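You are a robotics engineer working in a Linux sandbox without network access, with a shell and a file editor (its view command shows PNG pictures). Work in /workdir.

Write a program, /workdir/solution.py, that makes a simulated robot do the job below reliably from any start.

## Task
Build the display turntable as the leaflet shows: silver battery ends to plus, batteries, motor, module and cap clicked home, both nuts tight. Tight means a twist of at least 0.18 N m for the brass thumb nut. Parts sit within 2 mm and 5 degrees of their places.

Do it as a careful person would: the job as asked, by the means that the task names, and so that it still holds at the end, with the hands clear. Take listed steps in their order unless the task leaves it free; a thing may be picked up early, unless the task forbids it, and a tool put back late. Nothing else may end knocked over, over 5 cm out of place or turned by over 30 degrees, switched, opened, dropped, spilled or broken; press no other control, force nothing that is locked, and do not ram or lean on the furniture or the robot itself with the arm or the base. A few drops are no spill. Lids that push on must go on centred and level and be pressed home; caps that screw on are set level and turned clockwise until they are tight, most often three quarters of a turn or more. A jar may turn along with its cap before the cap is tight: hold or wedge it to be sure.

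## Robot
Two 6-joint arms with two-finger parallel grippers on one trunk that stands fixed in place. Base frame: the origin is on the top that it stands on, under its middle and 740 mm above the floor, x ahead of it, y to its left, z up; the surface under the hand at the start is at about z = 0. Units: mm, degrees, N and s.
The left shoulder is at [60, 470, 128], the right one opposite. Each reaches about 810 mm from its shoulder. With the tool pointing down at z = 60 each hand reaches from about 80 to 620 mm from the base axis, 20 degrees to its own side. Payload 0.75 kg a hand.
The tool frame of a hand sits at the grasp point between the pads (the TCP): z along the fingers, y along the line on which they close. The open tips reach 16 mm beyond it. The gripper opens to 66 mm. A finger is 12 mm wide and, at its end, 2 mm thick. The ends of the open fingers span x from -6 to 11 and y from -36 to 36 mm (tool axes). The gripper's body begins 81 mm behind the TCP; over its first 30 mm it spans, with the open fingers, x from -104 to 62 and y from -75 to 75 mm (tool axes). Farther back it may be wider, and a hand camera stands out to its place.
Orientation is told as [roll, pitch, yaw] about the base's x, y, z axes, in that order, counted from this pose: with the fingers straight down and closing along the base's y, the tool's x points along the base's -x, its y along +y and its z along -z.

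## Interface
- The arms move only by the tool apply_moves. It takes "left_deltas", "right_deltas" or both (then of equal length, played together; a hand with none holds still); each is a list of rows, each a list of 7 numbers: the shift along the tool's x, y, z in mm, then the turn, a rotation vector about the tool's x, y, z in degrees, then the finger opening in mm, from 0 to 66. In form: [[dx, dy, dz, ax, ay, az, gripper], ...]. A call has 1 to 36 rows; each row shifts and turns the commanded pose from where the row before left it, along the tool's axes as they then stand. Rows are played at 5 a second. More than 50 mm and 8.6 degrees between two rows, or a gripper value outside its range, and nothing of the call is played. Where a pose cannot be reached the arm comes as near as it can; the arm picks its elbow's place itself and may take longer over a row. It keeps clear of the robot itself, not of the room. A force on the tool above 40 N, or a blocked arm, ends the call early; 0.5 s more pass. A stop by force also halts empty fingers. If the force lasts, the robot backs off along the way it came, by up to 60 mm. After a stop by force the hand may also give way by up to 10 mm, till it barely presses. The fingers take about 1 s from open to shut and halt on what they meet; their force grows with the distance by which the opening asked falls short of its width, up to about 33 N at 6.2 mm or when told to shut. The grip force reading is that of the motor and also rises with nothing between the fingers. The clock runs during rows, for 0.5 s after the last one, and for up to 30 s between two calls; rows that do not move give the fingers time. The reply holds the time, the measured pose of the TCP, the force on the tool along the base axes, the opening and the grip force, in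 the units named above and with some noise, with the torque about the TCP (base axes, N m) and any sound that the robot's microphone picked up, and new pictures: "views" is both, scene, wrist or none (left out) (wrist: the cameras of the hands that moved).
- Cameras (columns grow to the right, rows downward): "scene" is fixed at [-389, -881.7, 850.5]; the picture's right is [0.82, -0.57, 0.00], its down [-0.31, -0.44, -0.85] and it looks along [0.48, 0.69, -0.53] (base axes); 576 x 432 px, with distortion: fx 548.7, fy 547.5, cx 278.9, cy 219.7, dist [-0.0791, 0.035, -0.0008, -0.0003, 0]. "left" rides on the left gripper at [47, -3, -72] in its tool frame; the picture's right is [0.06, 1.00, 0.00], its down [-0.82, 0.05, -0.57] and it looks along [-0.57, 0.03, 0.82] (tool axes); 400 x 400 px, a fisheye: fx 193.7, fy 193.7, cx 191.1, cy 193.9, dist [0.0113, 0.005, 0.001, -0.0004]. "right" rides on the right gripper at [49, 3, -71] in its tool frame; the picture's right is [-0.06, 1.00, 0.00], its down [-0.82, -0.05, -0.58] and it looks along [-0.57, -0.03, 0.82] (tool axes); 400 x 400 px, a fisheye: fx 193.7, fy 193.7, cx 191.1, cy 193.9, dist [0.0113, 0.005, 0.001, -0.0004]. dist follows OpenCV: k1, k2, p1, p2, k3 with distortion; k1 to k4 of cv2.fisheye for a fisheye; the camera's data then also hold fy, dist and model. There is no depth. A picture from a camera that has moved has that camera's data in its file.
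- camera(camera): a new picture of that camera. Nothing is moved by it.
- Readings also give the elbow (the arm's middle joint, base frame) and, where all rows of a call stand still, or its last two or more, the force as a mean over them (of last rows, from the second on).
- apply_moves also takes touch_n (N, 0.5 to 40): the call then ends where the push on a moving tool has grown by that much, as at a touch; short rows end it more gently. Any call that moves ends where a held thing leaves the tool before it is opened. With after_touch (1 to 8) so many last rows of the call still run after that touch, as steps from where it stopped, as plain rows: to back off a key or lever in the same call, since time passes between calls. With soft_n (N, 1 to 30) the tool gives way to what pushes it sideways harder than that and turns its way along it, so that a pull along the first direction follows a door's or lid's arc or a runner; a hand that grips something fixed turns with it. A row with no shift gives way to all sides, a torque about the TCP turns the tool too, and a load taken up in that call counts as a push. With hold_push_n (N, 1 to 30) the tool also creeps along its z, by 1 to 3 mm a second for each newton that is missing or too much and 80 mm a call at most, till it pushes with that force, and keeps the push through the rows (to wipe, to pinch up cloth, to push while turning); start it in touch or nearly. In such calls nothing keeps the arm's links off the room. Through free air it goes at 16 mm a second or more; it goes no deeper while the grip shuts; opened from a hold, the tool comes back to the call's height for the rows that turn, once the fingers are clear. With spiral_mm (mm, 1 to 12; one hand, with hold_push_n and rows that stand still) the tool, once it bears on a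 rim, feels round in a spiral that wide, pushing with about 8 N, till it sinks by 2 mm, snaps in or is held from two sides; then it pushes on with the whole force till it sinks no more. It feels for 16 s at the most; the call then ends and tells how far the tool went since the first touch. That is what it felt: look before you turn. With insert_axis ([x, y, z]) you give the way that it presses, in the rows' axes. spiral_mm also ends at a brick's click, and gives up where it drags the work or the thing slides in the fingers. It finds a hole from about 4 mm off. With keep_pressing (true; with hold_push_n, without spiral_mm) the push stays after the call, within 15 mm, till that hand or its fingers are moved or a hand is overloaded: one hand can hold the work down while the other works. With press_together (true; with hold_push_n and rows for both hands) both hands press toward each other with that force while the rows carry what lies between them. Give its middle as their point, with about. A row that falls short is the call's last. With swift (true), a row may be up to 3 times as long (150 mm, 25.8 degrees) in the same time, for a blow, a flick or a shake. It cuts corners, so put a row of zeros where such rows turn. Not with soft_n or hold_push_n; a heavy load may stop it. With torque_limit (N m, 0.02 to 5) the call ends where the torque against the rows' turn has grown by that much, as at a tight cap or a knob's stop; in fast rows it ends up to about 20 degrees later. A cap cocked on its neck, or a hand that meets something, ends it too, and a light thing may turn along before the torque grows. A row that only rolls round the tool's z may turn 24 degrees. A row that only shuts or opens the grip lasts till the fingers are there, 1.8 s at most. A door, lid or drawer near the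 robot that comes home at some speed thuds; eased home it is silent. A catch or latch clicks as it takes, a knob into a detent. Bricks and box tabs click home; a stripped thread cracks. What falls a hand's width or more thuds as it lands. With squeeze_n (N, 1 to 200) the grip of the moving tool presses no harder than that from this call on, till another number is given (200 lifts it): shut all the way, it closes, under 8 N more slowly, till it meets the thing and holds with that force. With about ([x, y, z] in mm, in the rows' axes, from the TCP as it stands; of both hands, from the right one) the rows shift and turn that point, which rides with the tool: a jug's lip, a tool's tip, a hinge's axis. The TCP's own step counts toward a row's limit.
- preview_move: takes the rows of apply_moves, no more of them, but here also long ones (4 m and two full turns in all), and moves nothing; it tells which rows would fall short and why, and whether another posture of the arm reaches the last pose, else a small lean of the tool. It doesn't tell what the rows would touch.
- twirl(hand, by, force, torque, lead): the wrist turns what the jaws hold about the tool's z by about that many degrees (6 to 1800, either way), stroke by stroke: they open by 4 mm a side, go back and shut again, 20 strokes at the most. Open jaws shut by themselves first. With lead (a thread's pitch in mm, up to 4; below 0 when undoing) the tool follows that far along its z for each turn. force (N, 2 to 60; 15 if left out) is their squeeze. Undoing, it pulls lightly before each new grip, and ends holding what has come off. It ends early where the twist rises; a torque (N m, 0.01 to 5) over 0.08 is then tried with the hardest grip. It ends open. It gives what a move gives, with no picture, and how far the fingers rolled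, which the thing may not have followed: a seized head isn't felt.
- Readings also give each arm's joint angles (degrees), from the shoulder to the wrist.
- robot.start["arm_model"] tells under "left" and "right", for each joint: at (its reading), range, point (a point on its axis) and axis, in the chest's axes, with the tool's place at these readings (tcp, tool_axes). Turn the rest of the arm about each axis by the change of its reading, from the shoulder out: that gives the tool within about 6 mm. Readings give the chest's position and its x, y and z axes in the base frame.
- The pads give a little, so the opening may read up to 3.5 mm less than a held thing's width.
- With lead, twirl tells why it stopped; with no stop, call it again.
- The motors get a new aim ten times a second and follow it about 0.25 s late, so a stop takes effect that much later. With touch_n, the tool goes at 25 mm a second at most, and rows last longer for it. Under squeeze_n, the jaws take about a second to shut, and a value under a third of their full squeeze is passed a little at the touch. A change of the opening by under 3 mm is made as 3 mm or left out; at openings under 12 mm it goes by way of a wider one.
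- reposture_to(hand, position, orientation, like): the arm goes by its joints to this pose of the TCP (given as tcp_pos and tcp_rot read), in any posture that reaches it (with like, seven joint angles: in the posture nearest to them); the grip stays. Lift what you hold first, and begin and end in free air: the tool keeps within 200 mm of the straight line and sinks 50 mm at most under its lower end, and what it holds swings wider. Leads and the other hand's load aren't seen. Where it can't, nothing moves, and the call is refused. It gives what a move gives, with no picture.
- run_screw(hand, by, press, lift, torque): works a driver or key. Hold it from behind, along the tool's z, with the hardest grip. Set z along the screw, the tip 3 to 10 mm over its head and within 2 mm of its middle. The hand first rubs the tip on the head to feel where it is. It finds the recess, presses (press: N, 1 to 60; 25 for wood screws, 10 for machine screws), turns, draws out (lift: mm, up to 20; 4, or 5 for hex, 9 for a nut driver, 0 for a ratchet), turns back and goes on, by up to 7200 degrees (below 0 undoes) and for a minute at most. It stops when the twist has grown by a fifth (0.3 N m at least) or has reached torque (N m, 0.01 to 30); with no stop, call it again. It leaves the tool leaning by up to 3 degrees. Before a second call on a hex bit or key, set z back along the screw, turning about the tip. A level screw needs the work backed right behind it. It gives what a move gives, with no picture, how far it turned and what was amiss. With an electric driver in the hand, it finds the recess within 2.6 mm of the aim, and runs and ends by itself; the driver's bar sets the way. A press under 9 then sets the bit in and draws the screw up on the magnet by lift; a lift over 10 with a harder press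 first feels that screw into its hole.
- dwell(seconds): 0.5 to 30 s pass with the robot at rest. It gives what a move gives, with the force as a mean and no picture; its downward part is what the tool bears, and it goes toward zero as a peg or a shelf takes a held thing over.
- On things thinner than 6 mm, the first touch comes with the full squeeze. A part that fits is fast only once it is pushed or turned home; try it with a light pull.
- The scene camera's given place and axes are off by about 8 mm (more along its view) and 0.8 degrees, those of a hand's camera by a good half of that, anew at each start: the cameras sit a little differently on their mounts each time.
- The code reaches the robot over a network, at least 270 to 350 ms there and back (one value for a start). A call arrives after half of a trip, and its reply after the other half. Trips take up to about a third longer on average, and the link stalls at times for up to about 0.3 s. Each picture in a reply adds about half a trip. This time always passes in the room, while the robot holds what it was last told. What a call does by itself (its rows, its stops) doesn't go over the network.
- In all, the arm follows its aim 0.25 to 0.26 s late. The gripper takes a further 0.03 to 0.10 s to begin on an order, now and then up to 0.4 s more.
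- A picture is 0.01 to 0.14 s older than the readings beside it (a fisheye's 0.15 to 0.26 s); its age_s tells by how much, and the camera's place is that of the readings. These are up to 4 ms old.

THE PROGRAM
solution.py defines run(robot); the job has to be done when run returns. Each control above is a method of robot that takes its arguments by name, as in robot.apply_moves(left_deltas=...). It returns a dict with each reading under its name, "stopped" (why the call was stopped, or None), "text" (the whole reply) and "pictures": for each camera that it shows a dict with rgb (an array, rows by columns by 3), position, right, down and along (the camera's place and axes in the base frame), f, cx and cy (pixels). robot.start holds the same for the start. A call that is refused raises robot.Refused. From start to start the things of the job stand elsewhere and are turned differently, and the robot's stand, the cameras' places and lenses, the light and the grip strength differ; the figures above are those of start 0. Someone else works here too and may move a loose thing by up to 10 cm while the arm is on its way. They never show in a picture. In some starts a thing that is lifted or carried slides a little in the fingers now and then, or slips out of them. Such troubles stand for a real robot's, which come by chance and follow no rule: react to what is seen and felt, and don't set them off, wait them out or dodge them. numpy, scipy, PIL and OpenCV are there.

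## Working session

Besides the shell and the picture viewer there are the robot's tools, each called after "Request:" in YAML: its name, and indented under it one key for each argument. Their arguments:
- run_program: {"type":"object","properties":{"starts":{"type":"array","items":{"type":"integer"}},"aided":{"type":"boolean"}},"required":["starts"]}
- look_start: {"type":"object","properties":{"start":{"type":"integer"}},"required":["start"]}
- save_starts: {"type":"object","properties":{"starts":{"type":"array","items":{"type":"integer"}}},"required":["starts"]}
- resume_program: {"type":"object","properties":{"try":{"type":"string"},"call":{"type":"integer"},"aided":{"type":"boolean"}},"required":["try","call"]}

Start 0 reads:
time_s: 0.0
left_tcp_pos: [362.8, 207.0, 223.0]
left_tcp_rot: [0.8, 0.7, -0.1]
left_force: [0.1, -0.3, 0.8]
left_torque: [0.01, 0.03, 0.05]
left_gripper_width: 66.0
left_grasp_force: 0.0
left_joint angles: [41.0, 8.9, 0.0, 79.7, -0.1, 92.5, 40.8]
left_elbow: [138.9, 401.1, 415.0]
right_tcp_pos: [342.1, -78.6, 221.2]
right_tcp_rot: [-1.1, 0.9, 0.6]
right_force: [-0.6, -0.3, -0.1]
right_torque: [0.02, 0.0, -0.02]
right_gripper_width: 66.0
right_grasp_force: 0.1
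right_joint angles: [54.2, 27.7, 0.0, 51.8, 0.1, 101.9, 53.6]
right_elbow: [172.9, -314.0, 366.0]
chest position: [-0.1, 0.0, 128.0]
chest axes: [[1.0, 0.0004, 0.0], [-0.0004, 1.0, 0.0], [0.0, 0.0, 1.0]]
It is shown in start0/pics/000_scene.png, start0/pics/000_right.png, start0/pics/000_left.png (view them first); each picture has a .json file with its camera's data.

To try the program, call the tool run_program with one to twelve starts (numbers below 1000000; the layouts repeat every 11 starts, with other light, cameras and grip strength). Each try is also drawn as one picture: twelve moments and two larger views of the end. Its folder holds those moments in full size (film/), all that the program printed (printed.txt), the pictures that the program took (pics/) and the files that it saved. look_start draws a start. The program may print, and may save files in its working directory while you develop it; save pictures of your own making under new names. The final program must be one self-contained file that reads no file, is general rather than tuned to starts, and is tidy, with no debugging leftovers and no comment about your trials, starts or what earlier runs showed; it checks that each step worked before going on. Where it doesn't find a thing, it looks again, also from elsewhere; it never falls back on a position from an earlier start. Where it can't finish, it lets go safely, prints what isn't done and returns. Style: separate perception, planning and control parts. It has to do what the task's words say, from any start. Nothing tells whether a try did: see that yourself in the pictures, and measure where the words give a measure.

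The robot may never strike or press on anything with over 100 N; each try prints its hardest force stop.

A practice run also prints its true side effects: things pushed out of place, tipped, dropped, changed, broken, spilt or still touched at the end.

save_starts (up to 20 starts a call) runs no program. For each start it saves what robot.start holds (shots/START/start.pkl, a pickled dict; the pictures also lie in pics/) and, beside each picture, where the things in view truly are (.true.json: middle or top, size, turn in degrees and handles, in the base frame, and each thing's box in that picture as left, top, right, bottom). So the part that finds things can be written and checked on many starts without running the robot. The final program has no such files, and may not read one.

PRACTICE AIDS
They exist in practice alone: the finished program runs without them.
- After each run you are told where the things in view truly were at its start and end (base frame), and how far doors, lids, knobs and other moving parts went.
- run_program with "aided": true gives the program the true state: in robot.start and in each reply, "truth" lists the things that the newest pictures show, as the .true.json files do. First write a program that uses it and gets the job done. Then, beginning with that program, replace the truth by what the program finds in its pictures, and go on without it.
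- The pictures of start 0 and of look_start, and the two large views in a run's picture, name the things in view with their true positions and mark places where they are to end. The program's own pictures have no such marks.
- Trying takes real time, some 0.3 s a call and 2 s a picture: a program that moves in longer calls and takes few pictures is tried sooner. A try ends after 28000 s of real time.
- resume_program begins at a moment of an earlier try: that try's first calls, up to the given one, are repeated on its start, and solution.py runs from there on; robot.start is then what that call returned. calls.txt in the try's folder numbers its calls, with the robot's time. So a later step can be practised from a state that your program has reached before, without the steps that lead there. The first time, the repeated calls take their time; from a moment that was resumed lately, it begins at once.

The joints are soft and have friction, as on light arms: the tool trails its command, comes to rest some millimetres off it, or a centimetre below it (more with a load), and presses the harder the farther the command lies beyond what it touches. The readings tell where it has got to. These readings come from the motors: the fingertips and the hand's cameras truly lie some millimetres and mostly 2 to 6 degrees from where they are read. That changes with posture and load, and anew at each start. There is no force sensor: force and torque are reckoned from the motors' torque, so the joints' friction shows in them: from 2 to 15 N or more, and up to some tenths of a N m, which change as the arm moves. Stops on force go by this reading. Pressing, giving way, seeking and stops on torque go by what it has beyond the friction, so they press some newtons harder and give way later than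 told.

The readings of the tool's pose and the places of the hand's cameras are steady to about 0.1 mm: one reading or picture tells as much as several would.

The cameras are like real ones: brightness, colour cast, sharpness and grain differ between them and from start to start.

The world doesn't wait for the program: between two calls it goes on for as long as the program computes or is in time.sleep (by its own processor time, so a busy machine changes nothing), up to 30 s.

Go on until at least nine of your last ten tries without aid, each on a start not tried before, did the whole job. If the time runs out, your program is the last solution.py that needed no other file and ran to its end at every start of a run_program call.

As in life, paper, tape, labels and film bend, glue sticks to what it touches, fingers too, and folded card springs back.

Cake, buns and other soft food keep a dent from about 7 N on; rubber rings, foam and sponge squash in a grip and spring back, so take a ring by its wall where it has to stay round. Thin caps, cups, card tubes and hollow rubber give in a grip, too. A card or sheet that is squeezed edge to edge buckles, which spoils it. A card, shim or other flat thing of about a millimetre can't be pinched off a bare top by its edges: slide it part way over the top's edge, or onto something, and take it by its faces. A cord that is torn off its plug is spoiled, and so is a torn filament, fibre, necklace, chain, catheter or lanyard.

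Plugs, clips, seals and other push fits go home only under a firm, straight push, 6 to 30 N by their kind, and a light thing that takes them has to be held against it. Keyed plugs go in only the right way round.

```bash
cd /workdir; ls -laR . | head -50; cat start0/pics/*.json; nproc; free -g; python3 -c "import numpy, scipy, cv2, sys; print(sys.version, numpy.__version__, scipy.__version__, cv2.__version__)"; pip list 2>/dev/null
```

```text
.:
total 16
drwxr-xr-x  4 agent agent 4096 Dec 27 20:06 .
drwxr-xr-x 22 root  root  4096 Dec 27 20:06 ..
drwxr-xr-x  2 agent agent 4096 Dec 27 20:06 pics
drwxr-xr-x  3 agent agent 4096 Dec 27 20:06 start0

./pics:
total 8
drwxr-xr-x 2 agent agent 4096 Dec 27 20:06 .
drwxr-xr-x 4 agent agent 4096 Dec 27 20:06 ..

./start0:
total 12
drwxr-xr-x 3 agent agent 4096 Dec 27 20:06 .
drwxr-xr-x 4 agent agent 4096 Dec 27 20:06 ..
drwxr-xr-x 2 agent agent 4096 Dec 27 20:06 pics

./start0/pics:
total 872
drwxr-xr-x 2 agent agent   4096 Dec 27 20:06 .
drwxr-xr-x 3 agent agent   4096 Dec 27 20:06 ..
-rw-r--r-- 1 agent agent    268 Jan  1  1970 000_left.json
-rw-r--r-- 1 agent agent 260743 Jan  1  1970 000_left.png
-rw-r--r-- 1 agent agent    269 Jan  1  1970 000_right.json
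-rw-r--r-- 1 agent agent 251379 Jan  1  1970 000_right.png
-rw-r--r-- 1 agent agent    276 Jan  1  1970 000_scene.json
-rw-r--r-- 1 agent agent 353697 Jan  1  1970 000_scene.png
{"position": [316.4, 203.3, 295.1], "right": [-0.0557, 0.9984, 0.0145], "down": [0.8228, 0.0377, 0.567], "along": [0.5655, 0.0435, -0.8236], "f": 193.7, "cx": 191.1, "cy": 193.9, "fy": 193.7, "dist": [0.0113, 0.005, 0.001, -0.0004], "model": "fisheye", "age_s": 0.245}{"position": [294.9, -75.2, 292.7], "right": [0.0512, 0.9985, -0.0192], "down": [0.8242, -0.0314, 0.5655], "along": [0.564, -0.0447, -0.8245], "f": 193.7, "cx": 191.1, "cy": 193.9, "fy": 193.7, "dist": [0.0113, 0.005, 0.001, -0.0004], "model": "fisheye", "age_s": 0.23}{"position": [-389.0, -881.7, 850.5], "right": [0.8201, -0.5723, 0.0], "down": [-0.3059, -0.4383, -0.8452], "along": [0.4837, 0.6931, -0.5345], "f": 548.7, "cx": 278.9, "cy": 219.7, "fy": 547.5, "dist": [-0.0791, 0.035, -0.0008, -0.0003, 0], "model": "radial", "age_s": 0.071}2
               total        used        free      shared  buff/cache   available
Mem:               3           0           3           0           0           3
Swap:              0           0           0
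3.13.15 (main, Aug  5 2026, 12:25:43) [GCC 15.3.0] 2.3.5 1.16.1 4.12.0
```

View /workdir/start0/pics/000_scene.png

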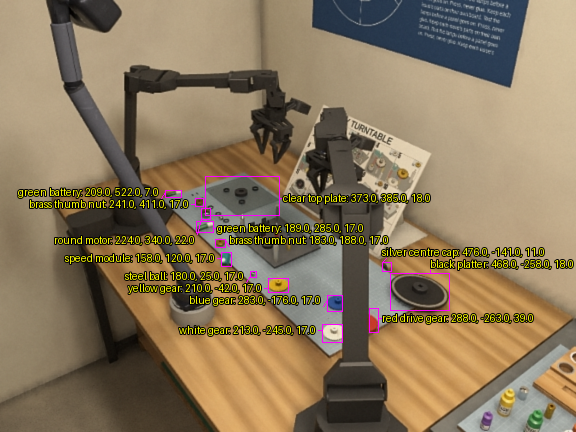

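View /workdir/start0/pics/000_right.png

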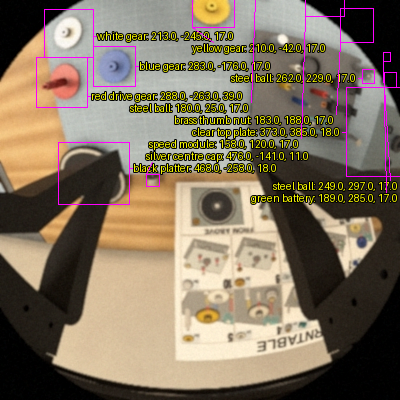

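View /workdir/start0/pics/000_left.png

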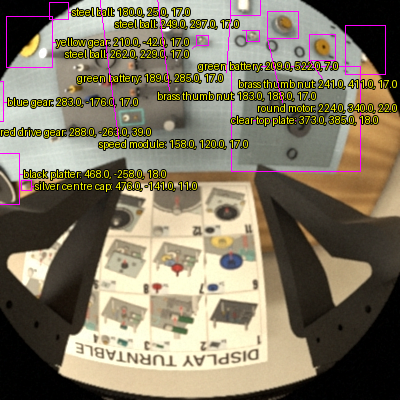

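Request:
save_starts:
  starts: [0,1,2,3,4,5,6,7,8,9,10,11,12,13,14,15,16,17,18,19]

```text
shots/0: start.pkl, pics/000_scene.true.json, pics/000_right.true.json, pics/000_left.true.json
shots/1: start.pkl, pics/000_scene.true.json, pics/000_right.true.json, pics/000_left.true.json
shots/2: start.pkl, pics/000_scene.true.json, pics/000_right.true.json, pics/000_left.true.json
shots/3: start.pkl, pics/000_scene.true.json, pics/000_right.true.json, pics/000_left.true.json
shots/4: start.pkl, pics/000_scene.true.json, pics/000_right.true.json, pics/000_left.true.json
shots/5: start.pkl, pics/000_scene.true.json, pics/000_right.true.json, pics/000_left.true.json
shots/6: start.pkl, pics/000_scene.true.json, pics/000_right.true.json, pics/000_left.true.json
shots/7: start.pkl, pics/000_scene.true.json, pics/000_right.true.json, pics/000_left.true.json
shots/8: start.pkl, pics/000_scene.true.json, pics/000_right.true.json, pics/000_left.true.json
shots/9: start.pkl, pics/000_scene.true.json, pics/000_right.true.json, pics/000_left.true.json
shots/10: start.pkl, pics/000_scene.true.json, pics/000_right.true.json, pics/000_left.true.json
shots/11: start.pkl, pics/000_scene.true.json, pics/000_right.true.json, pics/000_left.true.json
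shots/12: start.pkl, pics/000_scene.true.json, pics/000_right.true.json, pics/000_left.true.json
shots/13: start.pkl, pics/000_scene.true.json, pics/000_right.true.json, pics/000_left.true.json
shots/14: start.pkl, pics/000_scene.true.json, pics/000_right.true.json, pics/000_left.true.json
shots/15: start.pkl, pics/000_scene.true.json, pics/000_right.true.json, pics/000_left.true.json
shots/16: start.pkl, pics/000_scene.true.json, pics/000_right.true.json, pics/000_left.true.json
shots/17: start.pkl, pics/000_scene.true.json, pics/000_right.true.json, pics/000_left.true.json
shots/18: start.pkl, pics/000_scene.true.json, pics/000_right.true.json, pics/000_left.true.json
shots/19: start.pkl, pics/000_scene.true.json, pics/000_right.true.json, pics/000_left.true.json
```

Request:
look_start:
  start: 1

```text
time_s: 0.0
left_tcp_pos: [342.1, 84.1, 221.4]
left_tcp_rot: [1.1, 0.8, -0.4]
left_force: [0.5, -0.5, 0.2]
left_torque: [0.04, -0.02, -0.01]
left_gripper_width: 66.0
left_grasp_force: 0.1
left_joint angles: [53.9, 26.6, 0.0, 53.6, 0.0, 101.2, 53.4]
left_elbow: [170.0, 319.0, 370.1]
right_tcp_pos: [318.7, -149.4, 222.6]
right_tcp_rot: [-0.9, 0.9, 0.4]
right_force: [-0.7, -0.2, 0.4]
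right_torque: [-0.01, -0.03, 0.01]
right_gripper_width: 66.0
right_grasp_force: 0.0
right_joint angles: [51.0, 11.2, 0.0, 76.6, 0.1, 93.5, 50.6]
right_elbow: [134.0, -379.0, 411.1]
chest position: [-0.1, -0.0, 128.1]
chest axes: [[1.0, 0.0004, 0.0], [-0.0004, 1.0, 0.0], [0.0, 0.0, 1.0]]
pictures: runs/002_start1/pics/000_scene.png, runs/002_start1/pics/000_right.png, runs/002_start1/pics/000_left.png
```

```bash
cd /workdir; cat shots/0/pics/000_scene.true.json; echo; python3 -c "
import pickle
d=pickle.load(open('shots/0/start.pkl','rb'))
for k,v in d.items():
    if k!='pictures': print(k, v)
print({k:{a:(b if a!='rgb' else b.shape) for a,b in v.items()} for k,v in d['pictures'].items()})
"; ls shots/0/pics
```

```text
{"time_s": 0.0, "things": [{"name": "white gear", "centre": [213.0, -245.0, 17.0], "size": [46.0, 46.0, 14.0], "yaw": -90.0, "tilt": 0, "foot_top_z": [10.0, 24.0], "box": [322, 324, 342, 342]}, {"name": "yellow gear", "centre": [210.0, -42.0, 17.0], "size": [46.0, 46.0, 14.0], "yaw": 170.0, "tilt": 0, "foot_top_z": [10.0, 24.0], "box": [268, 278, 288, 292]}, {"name": "blue gear", "centre": [283.0, -176.0, 17.0], "size": [46.0, 46.0, 14.0], "yaw": 153.0, "tilt": 0, "foot_top_z": [10.0, 24.0], "box": [327, 295, 342, 311]}, {"name": "red drive gear", "centre": [288.0, -263.0, 39.0], "size": [54.0, 54.0, 58.0], "yaw": -123.0, "tilt": 0, "foot_top_z": [10.0, 69.0], "box": [369, 308, 378, 332]}, {"name": "clear top plate", "centre": [373.0, 385.0, 18.0], "size": [190.0, 150.0, 15.0], "yaw": -90.0, "tilt": 0, "foot_top_z": [10.0, 25.0], "box": [205, 176, 279, 215]}, {"name": "steel ball", "centre": [249.0, 297.0, 17.0], "size": [14.0, 14.0, 14.0], "yaw": 125.0, "tilt": 0, "foot_top_z": [10.0, 24.0]}, {"name": "steel ball", "centre": [262.0, 229.0, 17.0], "size":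 [14.0, 14.0, 14.0], "yaw": -174.0, "tilt": 0, "foot_top_z": [10.0, 24.0]}, {"name": "steel ball", "centre": [180.0, 25.0, 17.0], "size": [14.0, 14.0, 14.0], "yaw": -162.0, "tilt": 0, "foot_top_z": [10.0, 24.0], "box": [250, 271, 256, 277]}, {"name": "black platter", "centre": [468.0, -258.0, 18.0], "size": [140.0, 140.0, 17.0], "yaw": -87.0, "tilt": 8, "foot_top_z": [0.0, 36.0], "box": [390, 273, 449, 310]}, {"name": "green battery", "centre": [209.0, 522.0, 7.0], "size": [50.0, 14.0, 14.0], "yaw": -12.0, "tilt": 0, "foot_top_z": [0.0, 14.0], "box": [165, 190, 181, 197]}, {"name": "green battery", "centre": [189.0, 285.0, 17.0], "size": [50.0, 14.0, 14.0], "yaw": -1.0, "tilt": 0, "foot_top_z": [10.0, 24.0], "box": [196, 221, 213, 232]}, {"name": "brass thumb nut", "centre": [241.0, 411.0, 17.0], "size": [26.0, 26.0, 13.0], "yaw": -171.0, "tilt": 0, "foot_top_z": [10.0, 23.0], "box": [195, 198, 203, 206]}, {"name": "brass thumb nut", "centre": [183.0, 188.0, 17.0], "size": [26.0, 26.0, 13.0], "yaw": -92.0, "tilt": 0, "foot_top_z": [10.0, 23.0], "box": [215, 239, 225, 247]}, {"name": "round motor", "centre": [224.0, 340.0, 22.0], "size": [26.0, 26.0, 24.0], "yaw": 77.0, "tilt": 0, "foot_top_z": [10.0, 35.0], "box": [201, 208, 210, 219]}, {"name": "speed module", "centre": [158.0, 120.0, 17.0], "size": [32.0, 18.0, 17.0], "yaw": -134.0, "tilt": 33, "foot_top_z": [0.0, 34.0], "box": [221, 252, 231, 266]}, {"name": "silver centre cap", "centre": [476.0, -141.0, 11.0], "size": [22.0, 22.0, 13.0], "yaw": 87.0, "tilt": 90, "foot_top_z": [-4.0, 26.0], "box": [382, 262, 391, 271]}]}
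stopped None
text time_s: 0.0
left_tcp_pos: [362.8, 207.0, 223.0]
left_tcp_rot: [0.8, 0.7, -0.1]
left_force: [0.1, -0.3, 0.8]
left_torque: [0.01, 0.03, 0.05]
left_gripper_width: 66.0
left_grasp_force: 0.0
left_joint angles: [41.0, 8.9, 0.0, 79.7, -0.1, 92.5, 40.8]
left_elbow: [138.9, 401.1, 415.0]
right_tcp_pos: [342.1, -78.6, 221.2]
right_tcp_rot: [-1.1, 0.9, 0.6]
right_force: [-0.6, -0.3, -0.1]
right_torque: [0.02, 0.0, -0.02]
right_gripper_width: 66.0
right_grasp_force: 0.1
right_joint angles: [54.2, 27.7, 0.0, 51.8, 0.1, 101.9, 53.6]
right_elbow: [172.9, -314.0, 366.0]
chest position: [-0.1, 0.0, 128.0]
chest axes: [[1.0, 0.0004, 0.0], [-0.0004, 1.0, 0.0], [0.0, 0.0, 1.0]]
time_s 0.0
left_tcp_pos [362.8, 207.0, 223.0]
left_tcp_rot [0.8, 0.7, -0.1]
left_force [0.1, -0.3, 0.8]
left_torque [0.01, 0.03, 0.05]
left_gripper_width 66.0
left_grasp_force 0.0
left_joint angles [41.0, 8.9, 0.0, 79.7, -0.1, 92.5, 40.8]
left_elbow [138.9, 401.1, 415.0]
right_tcp_pos [342.1, -78.6, 221.2]
right_tcp_rot [-1.1, 0.9, 0.6]
right_force [-0.6, -0.3, -0.1]
right_torque [0.02, 0.0, -0.02]
right_gripper_width 66.0
right_grasp_force 0.1
right_joint angles [54.2, 27.7, 0.0, 51.8, 0.1, 101.9, 53.6]
right_elbow [172.9, -314.0, 366.0]
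chest position [-0.1, 0.0, 128.0]
chest axes [[1.0, 0.0004, 0.0], [-0.0004, 1.0, 0.0], [0.0, 0.0, 1.0]]
arm_model {'left': {'at': [41.0, 8.89, 0.0, 79.71, -0.07, 92.52, 40.77], 'range': [[-175.0, 175.0], [-104.0, 70.0], [0.0, 0.0], [2.0, 178.0], [-175.0, 175.0], [-105.0, 126.0], [-175.0, 175.0]], 'point': [[60.0, 470.0, -48.0], [60.0, 470.0, 0.0], [60.0, 470.0, 0.0], [139.4, 401.0, 287.2], [290.3, 269.8, 292.2], [365.7, 204.3, 294.6], [364.3, 205.7, 189.9]], 'axis': [[0.0, 0.0, -1.0], [0.656, 0.7547, 0.0], [0.0, 0.0, 0.0], [0.656, 0.7547, 0.0], [-0.7545, 0.6558, -0.0246], [0.656, 0.7548, 0.0012], [0.0138, -0.0136, 0.9998]], 'slides': [False, False, False, False, False, False, False], 'tcp': [363.1, 207.0, 94.9], 'tool_axes': [[-0.9999, 0.003, 0.013], [0.0032, 0.9999, 0.0136], [-0.013, 0.0136, -0.9998]]}, 'right': {'at': [54.17, 27.68, 0.0, 51.78, 0.08, 101.94, 53.6], 'range': [[-175.0, 175.0], [-104.0, 70.0], [0.0, 0.0], [2.0, 178.0], [-175.0, 175.0], [-105.0, 126.0], [-175.0, 175.0]], 'point': [[60.0, -470.0, -48.0], [60.0, -470.0, 0.0], [60.0, -470.0, 0.0], [172.5, -314.3, 238.0], [287.6, -154.8, 274.6], [345.1, -75.1, 292.9], [343.5, -77.1, 188.1]], 'axis': [[0.0, 0.0, 1.0], [-0.8107, 0.5854, 0.0], [0.0, 0.0, 0.0], [-0.8107, 0.5854, 0.0], [0.5756, 0.7971, 0.1828], [-0.8109, 0.5852, 0.0014], [-0.0155, -0.0191, -0.9997]], 'slides': [False, False, False, False, False, False, False], 'tcp': [342.1, -78.9, 93.2], 'tool_axes': [[-0.9998, -0.0092, 0.0148], [-0.0095, 0.9998, -0.0189], [-0.0147, -0.019, -0.9997]]}}
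{'scene': {'position': array([-389. , -881.7,  850.5]), 'right': array([ 0.8201, -0.5723,  0.    ]), 'down': array([-0.3059, -0.4383, -0.8452]), 'along': array([ 0.4837,  0.6931, -0.5345]), 'f': 548.7, 'cx': 278.9, 'cy': 219.7, 'fy': 547.5, 'dist': array([-0.0791,  0.035 , -0.0008, -0.0003,  0.    ]), 'model': 'radial', 'age_s': 0.071, 'rgb': (432, 576, 3)}, 'right': {'position': array([294.9, -75.2, 292.7]), 'right': array([ 0.0512,  0.9985, -0.0192]), 'down': array([ 0.8242, -0.0314,  0.5655]), 'along': array([ 0.564 , -0.0447, -0.8245]), 'f': 193.7, 'cx': 191.1, 'cy': 193.9, 'fy': 193.7, 'dist': array([ 0.0113,  0.005 ,  0.001 , -0.0004]), 'model': 'fisheye', 'age_s': 0.23, 'rgb': (400, 400, 3)}, 'left': {'position': array([316.4, 203.3, 295.1]), 'right': array([-0.0557,  0.9984,  0.0145]), 'down': array([0.8228, 0.0377, 0.567 ]), 'along': array([ 0.5655,  0.0435, -0.8236]), 'f': 193.7, 'cx': 191.1, 'cy': 193.9, 'fy': 193.7, 'dist': array([ 0.0113,  0.005 ,  0.001 , -0.0004]), 'model': 'fisheye', 'age_s': 0.245, 'rgb': (400, 400, 3)}}
000_left.json
000_left.png
000_left.true.json
000_right.json
000_right.png
000_right.true.json
000_scene.json
000_scene.png
000_scene.true.json
```

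View /workdir/runs/002_start1/pics/000_scene.png

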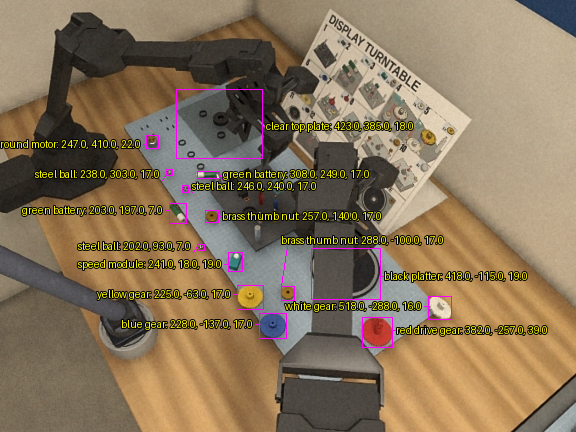

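```bash
cd /workdir; python3 -c "
import json
for s in range(12):
    print('==',s)
    seen={}
    for c in ['scene','left','right']:
        d=json.load(open(f'shots/{s}/pics/000_{c}.true.json'))
        for t in d['things']:
            seen[(t['name'],tuple(t['centre']))]=t
    for k,t in sorted(seen.items()):
        print(' ',t['name'],t['centre'],t['size'],t['yaw'],t['tilt'],t['foot_top_z'],{a:b for a,b in t.items() if a not in ('name','centre','size','yaw','tilt','foot_top_z','box')} or '')
"
python3 -c "
import cv2,numpy as np
ims=[cv2.imread(f'shots/{s}/pics/000_scene.png') for s in range(12)]
cv2.imwrite('pics/all_scene.png',np.vstack([np.hstack(ims[i*3:i*3+3]) for i in range(4)]))
"
```

```text
== 0
  black platter [468.0, -258.0, 18.0] [140.0, 140.0, 17.0] -87.0 8 [0.0, 36.0] 
  blue gear [283.0, -176.0, 17.0] [46.0, 46.0, 14.0] 153.0 0 [10.0, 24.0] 
  brass thumb nut [183.0, 188.0, 17.0] [26.0, 26.0, 13.0] -92.0 0 [10.0, 23.0] 
  brass thumb nut [241.0, 411.0, 17.0] [26.0, 26.0, 13.0] -171.0 0 [10.0, 23.0] 
  clear top plate [373.0, 385.0, 18.0] [190.0, 150.0, 15.0] -90.0 0 [10.0, 25.0] 
  green battery [189.0, 285.0, 17.0] [50.0, 14.0, 14.0] -1.0 0 [10.0, 24.0] 
  green battery [209.0, 522.0, 7.0] [50.0, 14.0, 14.0] -12.0 0 [0.0, 14.0] 
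  red drive gear [288.0, -263.0, 39.0] [54.0, 54.0, 58.0] -123.0 0 [10.0, 69.0] 
  round motor [224.0, 340.0, 22.0] [26.0, 26.0, 24.0] 77.0 0 [10.0, 35.0] 
  silver centre cap [476.0, -141.0, 11.0] [22.0, 22.0, 13.0] 87.0 90 [-4.0, 26.0] 
  speed module [158.0, 120.0, 17.0] [32.0, 18.0, 17.0] -134.0 33 [0.0, 34.0] 
  steel ball [180.0, 25.0, 17.0] [14.0, 14.0, 14.0] -162.0 0 [10.0, 24.0] 
  steel ball [249.0, 297.0, 17.0] [14.0, 14.0, 14.0] 125.0 0 [10.0, 24.0] 
  steel ball [262.0, 229.0, 17.0] [14.0, 14.0, 14.0] -174.0 0 [10.0, 24.0] 
  white gear [213.0, -245.0, 17.0] [46.0, 46.0, 14.0] -90.0 0 [10.0, 24.0] 
  yellow gear [210.0, -42.0, 17.0] [46.0, 46.0, 14.0] 170.0 0 [10.0, 24.0] 
== 1
  black platter [418.0, -115.0, 19.0] [140.0, 140.0, 17.0] -90.0 0 [10.0, 27.0] 
  blue gear [228.0, -137.0, 17.0] [46.0, 46.0, 14.0] -9.0 0 [10.0, 24.0] 
  brass thumb nut [257.0, 140.0, 17.0] [26.0, 26.0, 13.0] -126.0 0 [10.0, 23.0] 
  brass thumb nut [288.0, -100.0, 17.0] [26.0, 26.0, 13.0] 127.0 0 [10.0, 23.0] 
  clear top plate [423.0, 385.0, 18.0] [190.0, 150.0, 15.0] -90.0 0 [10.0, 25.0] 
  green battery [203.0, 197.0, 7.0] [50.0, 14.0, 14.0] -87.0 0 [0.0, 14.0] 
  green battery [308.0, 249.0, 17.0] [50.0, 14.0, 14.0] 150.0 0 [10.0, 24.0] 
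  red drive gear [382.0, -257.0, 39.0] [54.0, 54.0, 58.0] -45.0 0 [10.0, 69.0] 
  round motor [247.0, 410.0, 22.0] [26.0, 26.0, 24.0] -13.0 0 [10.0, 35.0] 
  silver centre cap [319.0, -154.0, 17.0] [22.0, 22.0, 13.0] 151.0 0 [10.0, 23.0] 
  speed module [241.0, 18.0, 19.0] [32.0, 18.0, 17.0] 39.0 0 [10.0, 27.0] 
  steel ball [202.0, 93.0, 7.0] [14.0, 14.0, 14.0] 99.0 0 [0.0, 14.0] 
  steel ball [238.0, 303.0, 17.0] [14.0, 14.0, 14.0] 110.0 0 [10.0, 24.0] 
  steel ball [246.0, 240.0, 17.0] [14.0, 14.0, 14.0] -90.0 0 [10.0, 24.0] 
  white gear [518.0, -288.0, 16.0] [46.0, 46.0, 14.0] 86.0 23 [-1.0, 32.0] 
  yellow gear [225.0, -63.0, 17.0] [46.0, 46.0, 14.0] 19.0 0 [10.0, 24.0] 
== 2
  black platter [418.0, -215.0, 19.0] [140.0, 140.0, 17.0] -90.0 0 [10.0, 27.0] 
  blue gear [443.0, -332.0, 17.0] [46.0, 46.0, 14.0] 150.0 0 [10.0, 24.0] 
  brass thumb nut [205.0, -209.0, 11.0] [26.0, 26.0, 13.0] 115.0 47 [-6.0, 29.0] 
  brass thumb nut [206.0, 75.0, 11.0] [26.0, 26.0, 13.0] -21.0 51 [-5.0, 28.0] 
  clear top plate [423.0, 285.0, 18.0] [190.0, 150.0, 15.0] -90.0 0 [10.0, 25.0] 
  green battery [248.0, 458.0, 7.0] [50.0, 14.0, 14.0] -1.0 30 [-2.0, 17.0] 
  green battery [255.0, 355.0, 17.0] [50.0, 14.0, 14.0] -90.0 0 [10.0, 24.0] 
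  red drive gear [358.0, -348.0, 39.0] [54.0, 54.0, 58.0] -90.0 0 [10.0, 69.0] 
  round motor [286.0, 229.0, 22.0] [26.0, 26.0, 24.0] -134.0 0 [10.0, 35.0] 
  silver centre cap [501.0, -401.0, 11.0] [22.0, 22.0, 13.0] 76.0 36 [-2.0, 25.0] 
  speed module [383.0, 417.0, 16.0] [32.0, 18.0, 17.0] 77.0 29 [0.0, 32.0] 
  steel ball [247.0, 137.0, 17.0] [14.0, 14.0, 14.0] 128.0 0 [10.0, 24.0] 
  steel ball [302.0, 315.0, 17.0] [14.0, 14.0, 14.0] -150.0 0 [10.0, 24.0] 
  turntable chassis [363.0, 10.0, 47.0] [190.0, 150.0, 73.0] -90.0 0 [10.0, 83.0] 
  white gear [272.0, -208.0, 17.0] [46.0, 46.0, 14.0] -14.0 0 [10.0, 24.0] 
  yellow gear [217.0, -131.0, 17.0] [46.0, 46.0, 14.0] 87.0 0 [10.0, 24.0] 
== 3
  black platter [368.0, -265.0, 19.0] [140.0, 140.0, 17.0] -90.0 0 [10.0, 27.0] 
  blue gear [235.0, -311.0, 17.0] [46.0, 46.0, 14.0] -5.0 0 [10.0, 24.0] 
  brass thumb nut [273.0, 104.0, 17.0] [26.0, 26.0, 13.0] -88.0 0 [10.0, 23.0] 
  brass thumb nut [308.0, 148.0, 17.0] [26.0, 26.0, 13.0] 23.0 0 [10.0, 23.0] 
  clear top plate [433.0, 306.0, 18.0] [190.0, 150.0, 15.0] -171.0 0 [10.0, 25.0] 
  green battery [191.0, 273.0, 19.0] [50.0, 14.0, 14.0] 26.0 4 [10.0, 27.0] 
  green battery [229.0, 351.0, 17.0] [50.0, 14.0, 14.0] -179.0 0 [10.0, 24.0] 
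  red drive gear [476.0, -430.0, 36.0] [54.0, 54.0, 58.0] 32.0 19 [-3.0, 76.0] 
  round motor [222.0, 172.0, 22.0] [26.0, 26.0, 24.0] 51.0 0 [10.0, 35.0] 
  silver centre cap [332.0, -388.0, 17.0] [22.0, 22.0, 13.0] 36.0 0 [10.0, 23.0] 
  speed module [174.0, 72.0, 19.0] [32.0, 18.0, 17.0] -123.0 0 [10.0, 27.0] 
  steel ball [203.0, 112.0, 17.0] [14.0, 14.0, 14.0] -179.0 0 [10.0, 24.0] 
  steel ball [401.0, 193.0, 17.0] [14.0, 14.0, 14.0] -162.0 0 [10.0, 24.0] 
  steel ball [433.0, 192.0, 17.0] [14.0, 14.0, 14.0] 55.0 0 [10.0, 24.0] 
  white gear [213.0, -395.0, 17.0] [46.0, 46.0, 14.0] -90.0 0 [10.0, 24.0] 
  yellow gear [207.0, -180.0, 17.0] [46.0, 46.0, 14.0] 25.0 0 [10.0, 24.0] 
== 4
  black platter [451.0, -330.0, 19.0] [140.0, 140.0, 17.0] 169.0 0 [10.0, 27.0] 
  blue gear [226.0, -228.0, 17.0] [46.0, 46.0, 14.0] -72.0 0 [10.0, 24.0] 
  brass thumb nut [187.0, -8.0, 17.0] [26.0, 26.0, 13.0] -134.0 0 [10.0, 23.0] 
  brass thumb nut [242.0, 185.0, 17.0] [26.0, 26.0, 13.0] -114.0 0 [10.0, 23.0] 
  clear top plate [373.0, 335.0, 18.0] [190.0, 150.0, 15.0] -90.0 0 [10.0, 25.0] 
  green battery [134.0, 153.0, 7.0] [50.0, 14.0, 14.0] -92.0 172 [-1.0, 15.0] 
  green battery [164.0, 203.0, 17.0] [50.0, 14.0, 14.0] 9.0 0 [10.0, 24.0] 
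  red drive gear [317.0, -301.0, 39.0] [54.0, 54.0, 58.0] 100.0 0 [10.0, 69.0] 
  round motor [188.0, 346.0, 22.0] [26.0, 26.0, 24.0] 131.0 0 [10.0, 35.0] 
  silver centre cap [451.0, -197.0, 17.0] [22.0, 22.0, 13.0] -35.0 0 [10.0, 23.0] 
  speed module [212.0, 467.0, 16.0] [32.0, 18.0, 17.0] 78.0 29 [0.0, 32.0] 
  steel ball [163.0, 95.0, 17.0] [14.0, 14.0, 14.0] 37.0 0 [10.0, 24.0] 
  steel ball [239.0, 294.0, 17.0] [14.0, 14.0, 14.0] -116.0 0 [10.0, 24.0] 
  steel ball [267.0, 452.0, 17.0] [14.0, 14.0, 14.0] -16.0 0 [10.0, 24.0] 
  white gear [349.0, -186.0, 17.0] [46.0, 46.0, 14.0] -80.0 0 [10.0, 24.0] 
  yellow gear [168.0, -155.0, 17.0] [46.0, 46.0, 14.0] -155.0 0 [10.0, 24.0] 
== 5
  black platter [505.0, -367.0, 19.0] [140.0, 140.0, 17.0] 18.0 0 [10.0, 27.0] 
  blue gear [337.0, -271.0, 17.0] [46.0, 46.0, 14.0] -20.0 0 [10.0, 24.0] 
  brass thumb nut [214.0, 159.0, 17.0] [26.0, 26.0, 13.0] 102.0 0 [10.0, 23.0] 
  brass thumb nut [237.0, 263.0, 17.0] [26.0, 26.0, 13.0] -41.0 0 [10.0, 23.0] 
  clear top plate [460.0, 339.0, 18.0] [190.0, 150.0, 15.0] 178.0 0 [10.0, 25.0] 
  green battery [214.0, 396.0, 17.0] [50.0, 14.0, 14.0] -137.0 0 [10.0, 24.0] 
  green battery [280.0, 284.0, 17.0] [50.0, 14.0, 14.0] -148.0 47 [7.0, 27.0] 
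  red drive gear [351.0, -141.0, 39.0] [54.0, 54.0, 58.0] -39.0 0 [10.0, 69.0] 
  round motor [250.0, 100.0, 22.0] [26.0, 26.0, 24.0] -91.0 0 [10.0, 35.0] 
  silver centre cap [265.0, -400.0, 11.0] [22.0, 22.0, 13.0] -20.0 35 [-2.0, 25.0] 
  speed module [279.0, 422.0, 9.0] [32.0, 18.0, 17.0] -3.0 0 [0.0, 17.0] 
  steel ball [260.0, 63.0, 17.0] [14.0, 14.0, 14.0] -13.0 0 [10.0, 24.0] 
  steel ball [314.0, 145.0, 17.0] [14.0, 14.0, 14.0] 155.0 0 [10.0, 24.0] 
  steel ball [346.0, 161.0, 17.0] [14.0, 14.0, 14.0] 14.0 0 [10.0, 24.0] 
  white gear [243.0, -73.0, 17.0] [46.0, 46.0, 14.0] -168.0 0 [10.0, 24.0] 
  yellow gear [208.0, -146.0, 15.0] [46.0, 46.0, 14.0] -131.0 23 [-4.0, 35.0] 
== 6
  black platter [368.0, -265.0, 19.0] [140.0, 140.0, 17.0] -90.0 0 [10.0, 27.0] 
  blue gear [213.0, -310.0, 17.0] [46.0, 46.0, 14.0] -90.0 0 [10.0, 24.0] 
  brass thumb nut [200.0, -119.0, 17.0] [26.0, 26.0, 13.0] 120.0 0 [10.0, 23.0] 
  brass thumb nut [305.0, 97.0, 17.0] [26.0, 26.0, 13.0] -41.0 0 [10.0, 23.0] 
  clear top plate [373.0, 235.0, 18.0] [190.0, 150.0, 15.0] -90.0 0 [10.0, 25.0] 
  green battery [209.0, 267.0, 17.0] [50.0, 14.0, 14.0] 175.0 0 [10.0, 24.0] 
  green battery [225.0, 334.0, 17.0] [50.0, 14.0, 14.0] 92.0 0 [10.0, 24.0] 
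  red drive gear [342.0, -391.0, 39.0] [54.0, 54.0, 58.0] -25.0 0 [10.0, 69.0] 
  round motor [185.0, 88.0, 22.0] [26.0, 26.0, 24.0] 16.0 0 [10.0, 35.0] 
  silver centre cap [457.0, -413.0, 17.0] [22.0, 22.0, 13.0] 50.0 0 [10.0, 23.0] 
  speed module [179.0, 174.0, 19.0] [32.0, 18.0, 17.0] 167.0 0 [10.0, 27.0] 
  steel ball [152.0, -33.0, 7.0] [14.0, 14.0, 14.0] 77.0 0 [0.0, 14.0] 
  steel ball [168.0, 334.0, 17.0] [14.0, 14.0, 14.0] 150.0 0 [10.0, 24.0] 
  steel ball [278.0, 359.0, 17.0] [14.0, 14.0, 14.0] -75.0 0 [10.0, 24.0] 
  white gear [205.0, -433.0, 17.0] [46.0, 46.0, 14.0] 127.0 0 [10.0, 24.0] 
  yellow gear [234.0, -191.0, 17.0] [46.0, 46.0, 14.0] 45.0 0 [10.0, 24.0] 
== 7
  black platter [418.0, -115.0, 19.0] [140.0, 140.0, 17.0] -90.0 0 [10.0, 27.0] 
  blue gear [257.0, -219.0, 17.0] [46.0, 46.0, 14.0] -113.0 0 [10.0, 24.0] 
  brass thumb nut [220.0, 323.0, 17.0] [26.0, 26.0, 13.0] -65.0 0 [10.0, 23.0] 
  brass thumb nut [278.0, -47.0, 17.0] [26.0, 26.0, 13.0] -43.0 0 [10.0, 23.0] 
  clear top plate [493.0, 419.0, 18.0] [190.0, 150.0, 15.0] -173.0 0 [10.0, 25.0] 
  green battery [304.0, 552.0, 7.0] [50.0, 14.0, 14.0] -148.0 29 [-2.0, 17.0] 
  green battery [309.0, 425.0, 17.0] [50.0, 14.0, 14.0] -6.0 0 [10.0, 24.0] 
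  red drive gear [401.0, -243.0, 39.0] [54.0, 54.0, 58.0] 79.0 0 [10.0, 69.0] 
  round motor [219.0, 453.0, 22.0] [26.0, 26.0, 24.0] 105.0 0 [10.0, 35.0] 
  silver centre cap [496.0, -242.0, 17.0] [22.0, 22.0, 13.0] -69.0 0 [10.0, 23.0] 
  speed module [361.0, 249.0, 19.0] [32.0, 18.0, 17.0] -105.0 0 [10.0, 27.0] 
  steel ball [220.0, 277.0, 17.0] [14.0, 14.0, 14.0] 20.0 0 [10.0, 24.0] 
  steel ball [240.0, 30.0, 17.0] [14.0, 14.0, 14.0] 88.0 0 [10.0, 24.0] 
  steel ball [252.0, 285.0, 17.0] [14.0, 14.0, 14.0] 171.0 0 [10.0, 24.0] 
  white gear [270.0, -298.0, 15.0] [46.0, 46.0, 14.0] -121.0 20 [-3.0, 32.0] 
  yellow gear [224.0, -137.0, 17.0] [46.0, 46.0, 14.0] -127.0 0 [10.0, 24.0] 
== 8
  black platter [347.0, -72.0, 19.0] [140.0, 140.0, 17.0] 88.0 0 [10.0, 27.0] 
  blue gear [508.0, -254.0, 17.0] [46.0, 46.0, 14.0] -112.0 0 [10.0, 24.0] 
  brass thumb nut [217.0, 186.0, 17.0] [26.0, 26.0, 13.0] 124.0 0 [10.0, 23.0] 
  brass thumb nut [285.0, 370.0, 17.0] [26.0, 26.0, 13.0] -91.0 0 [10.0, 23.0] 
  clear top plate [496.0, 440.0, 18.0] [190.0, 150.0, 15.0] 3.0 0 [10.0, 25.0] 
  green battery [251.0, 567.0, 7.0] [50.0, 14.0, 14.0] 168.0 59 [-2.0, 17.0] 
  green battery [325.0, 249.0, 17.0] [50.0, 14.0, 14.0] 3.0 0 [10.0, 24.0] 
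  red drive gear [382.0, -266.0, 39.0] [54.0, 54.0, 58.0] 158.0 0 [10.0, 69.0] 
  round motor [258.0, 259.0, 22.0] [26.0, 26.0, 24.0] 104.0 0 [10.0, 35.0] 
  silver centre cap [271.0, -208.0, 17.0] [22.0, 22.0, 13.0] -104.0 0 [10.0, 23.0] 
  speed module [228.0, 315.0, 19.0] [32.0, 18.0, 17.0] -50.0 0 [10.0, 27.0] 
  steel ball [113.0, 144.0, 7.0] [14.0, 14.0, 14.0] -82.0 87 [-2.0, 16.0] 
  steel ball [206.0, 240.0, 7.0] [14.0, 14.0, 14.0] 117.0 0 [0.0, 14.0] 
  steel ball [235.0, 426.0, 17.0] [14.0, 14.0, 14.0] 172.0 0 [10.0, 24.0] 
  white gear [286.0, -273.0, 17.0] [46.0, 46.0, 14.0] 76.0 0 [10.0, 24.0] 
  yellow gear [202.0, -33.0, 14.0] [46.0, 46.0, 14.0] 154.0 18 [-2.0, 30.0] 
== 9
  black platter [418.0, -115.0, 19.0] [140.0, 140.0, 17.0] -90.0 0 [10.0, 27.0] 
  blue gear [226.0, -135.0, 17.0] [46.0, 46.0, 14.0] 89.0 0 [10.0, 24.0] 
  brass thumb nut [206.0, 202.0, 12.0] [26.0, 26.0, 13.0] 66.0 54 [-7.0, 30.0] 
  brass thumb nut [311.0, -20.0, 17.0] [26.0, 26.0, 13.0] 33.0 0 [10.0, 23.0] 
  clear top plate [423.0, 385.0, 18.0] [190.0, 150.0, 15.0] -90.0 0 [10.0, 25.0] 
  green battery [223.0, 292.0, 17.0] [50.0, 14.0, 14.0] 152.0 0 [10.0, 24.0] 
  green battery [325.0, 470.0, 17.0] [50.0, 14.0, 14.0] -81.0 0 [10.0, 24.0] 
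  red drive gear [356.0, -302.0, 37.0] [54.0, 54.0, 58.0] 174.0 20 [-1.0, 75.0] 
  round motor [233.0, 354.0, 22.0] [26.0, 26.0, 24.0] 126.0 0 [10.0, 35.0] 
  silver centre cap [434.0, -278.0, 17.0] [22.0, 22.0, 13.0] -104.0 0 [10.0, 23.0] 
  speed module [207.0, 438.0, 16.0] [32.0, 18.0, 17.0] -44.0 30 [0.0, 33.0] 
  steel ball [204.0, 87.0, 7.0] [14.0, 14.0, 14.0] -14.0 0 [0.0, 14.0] 
  steel ball [301.0, 235.0, 17.0] [14.0, 14.0, 14.0] 162.0 0 [10.0, 24.0] 
  steel ball [335.0, 241.0, 17.0] [14.0, 14.0, 14.0] 148.0 0 [10.0, 24.0] 
  white gear [284.0, -236.0, 17.0] [46.0, 46.0, 14.0] 71.0 0 [10.0, 24.0] 
  yellow gear [240.0, 6.0, 17.0] [46.0, 46.0, 14.0] 96.0 0 [10.0, 24.0] 
== 10
  black platter [388.0, -279.0, 19.0] [140.0, 140.0, 17.0] -179.0 0 [10.0, 27.0] 
  blue gear [171.0, -275.0, 17.0] [46.0, 46.0, 14.0] -70.0 0 [10.0, 24.0] 
  brass thumb nut [165.0, 32.0, 17.0] [26.0, 26.0, 13.0] -81.0 0 [10.0, 23.0] 
  brass thumb nut [245.0, -262.0, 17.0] [26.0, 26.0, 13.0] -60.0 0 [10.0, 23.0] 
  clear top plate [360.0, 353.0, 18.0] [190.0, 150.0, 15.0] 95.0 0 [10.0, 25.0] 
  green battery [211.0, 161.0, 17.0] [50.0, 14.0, 14.0] 38.0 0 [10.0, 24.0] 
  green battery [375.0, 206.0, 17.0] [50.0, 14.0, 14.0] -89.0 0 [10.0, 24.0] 
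  red drive gear [358.0, -399.0, 39.0] [54.0, 54.0, 58.0] -70.0 0 [10.0, 69.0] 
  round motor [309.0, 154.0, 22.0] [26.0, 26.0, 24.0] 24.0 0 [10.0, 35.0] 
  silver centre cap [434.0, -413.0, 17.0] [22.0, 22.0, 13.0] 171.0 0 [10.0, 23.0] 
  speed module [154.0, 198.0, 15.0] [32.0, 18.0, 17.0] 169.0 25 [0.0, 30.0] 
  steel ball [232.0, 105.0, 17.0] [14.0, 14.0, 14.0] 136.0 0 [10.0, 24.0] 
  steel ball [270.0, 102.0, 17.0] [14.0, 14.0, 14.0] 60.0 0 [10.0, 24.0] 
  steel ball [438.0, 225.0, 17.0] [14.0, 14.0, 14.0] -39.0 0 [10.0, 24.0] 
  white gear [266.0, -382.0, 17.0] [46.0, 46.0, 14.0] -93.0 0 [10.0, 24.0] 
  yellow gear [181.0, -132.0, 17.0] [46.0, 46.0, 14.0] -110.0 0 [10.0, 24.0] 
== 11
  black platter [468.0, -258.0, 18.0] [140.0, 140.0, 17.0] -87.0 8 [0.0, 36.0] 
  blue gear [283.0, -176.0, 17.0] [46.0, 46.0, 14.0] 153.0 0 [10.0, 24.0] 
  brass thumb nut [183.0, 188.0, 17.0] [26.0, 26.0, 13.0] -92.0 0 [10.0, 23.0] 
  brass thumb nut [241.0, 411.0, 17.0] [26.0, 26.0, 13.0] -171.0 0 [10.0, 23.0] 
  clear top plate [373.0, 385.0, 18.0] [190.0, 150.0, 15.0] -90.0 0 [10.0, 25.0] 
  green battery [189.0, 285.0, 17.0] [50.0, 14.0, 14.0] -2.0 0 [10.0, 24.0] 
  green battery [209.0, 522.0, 7.0] [50.0, 14.0, 14.0] -12.0 0 [0.0, 14.0] 
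  red drive gear [288.0, -263.0, 39.0] [54.0, 54.0, 58.0] -123.0 0 [10.0, 69.0] 
  round motor [224.0, 340.0, 22.0] [26.0, 26.0, 24.0] 77.0 0 [10.0, 35.0] 
  silver centre cap [476.0, -141.0, 11.0] [22.0, 22.0, 13.0] 87.0 90 [-4.0, 26.0] 
  speed module [158.0, 120.0, 17.0] [32.0, 18.0, 17.0] -134.0 33 [0.0, 34.0] 
  steel ball [180.0, 25.0, 17.0] [14.0, 14.0, 14.0] -162.0 0 [10.0, 24.0] 
  steel ball [249.0, 297.0, 17.0] [14.0, 14.0, 14.0] 125.0 0 [10.0, 24.0] 
  steel ball [262.0, 229.0, 17.0] [14.0, 14.0, 14.0] -174.0 0 [10.0, 24.0] 
  white gear [213.0, -245.0, 17.0] [46.0, 46.0, 14.0] -90.0 0 [10.0, 24.0] 
  yellow gear [210.0, -42.0, 17.0] [46.0, 46.0, 14.0] 170.0 0 [10.0, 24.0] 
```

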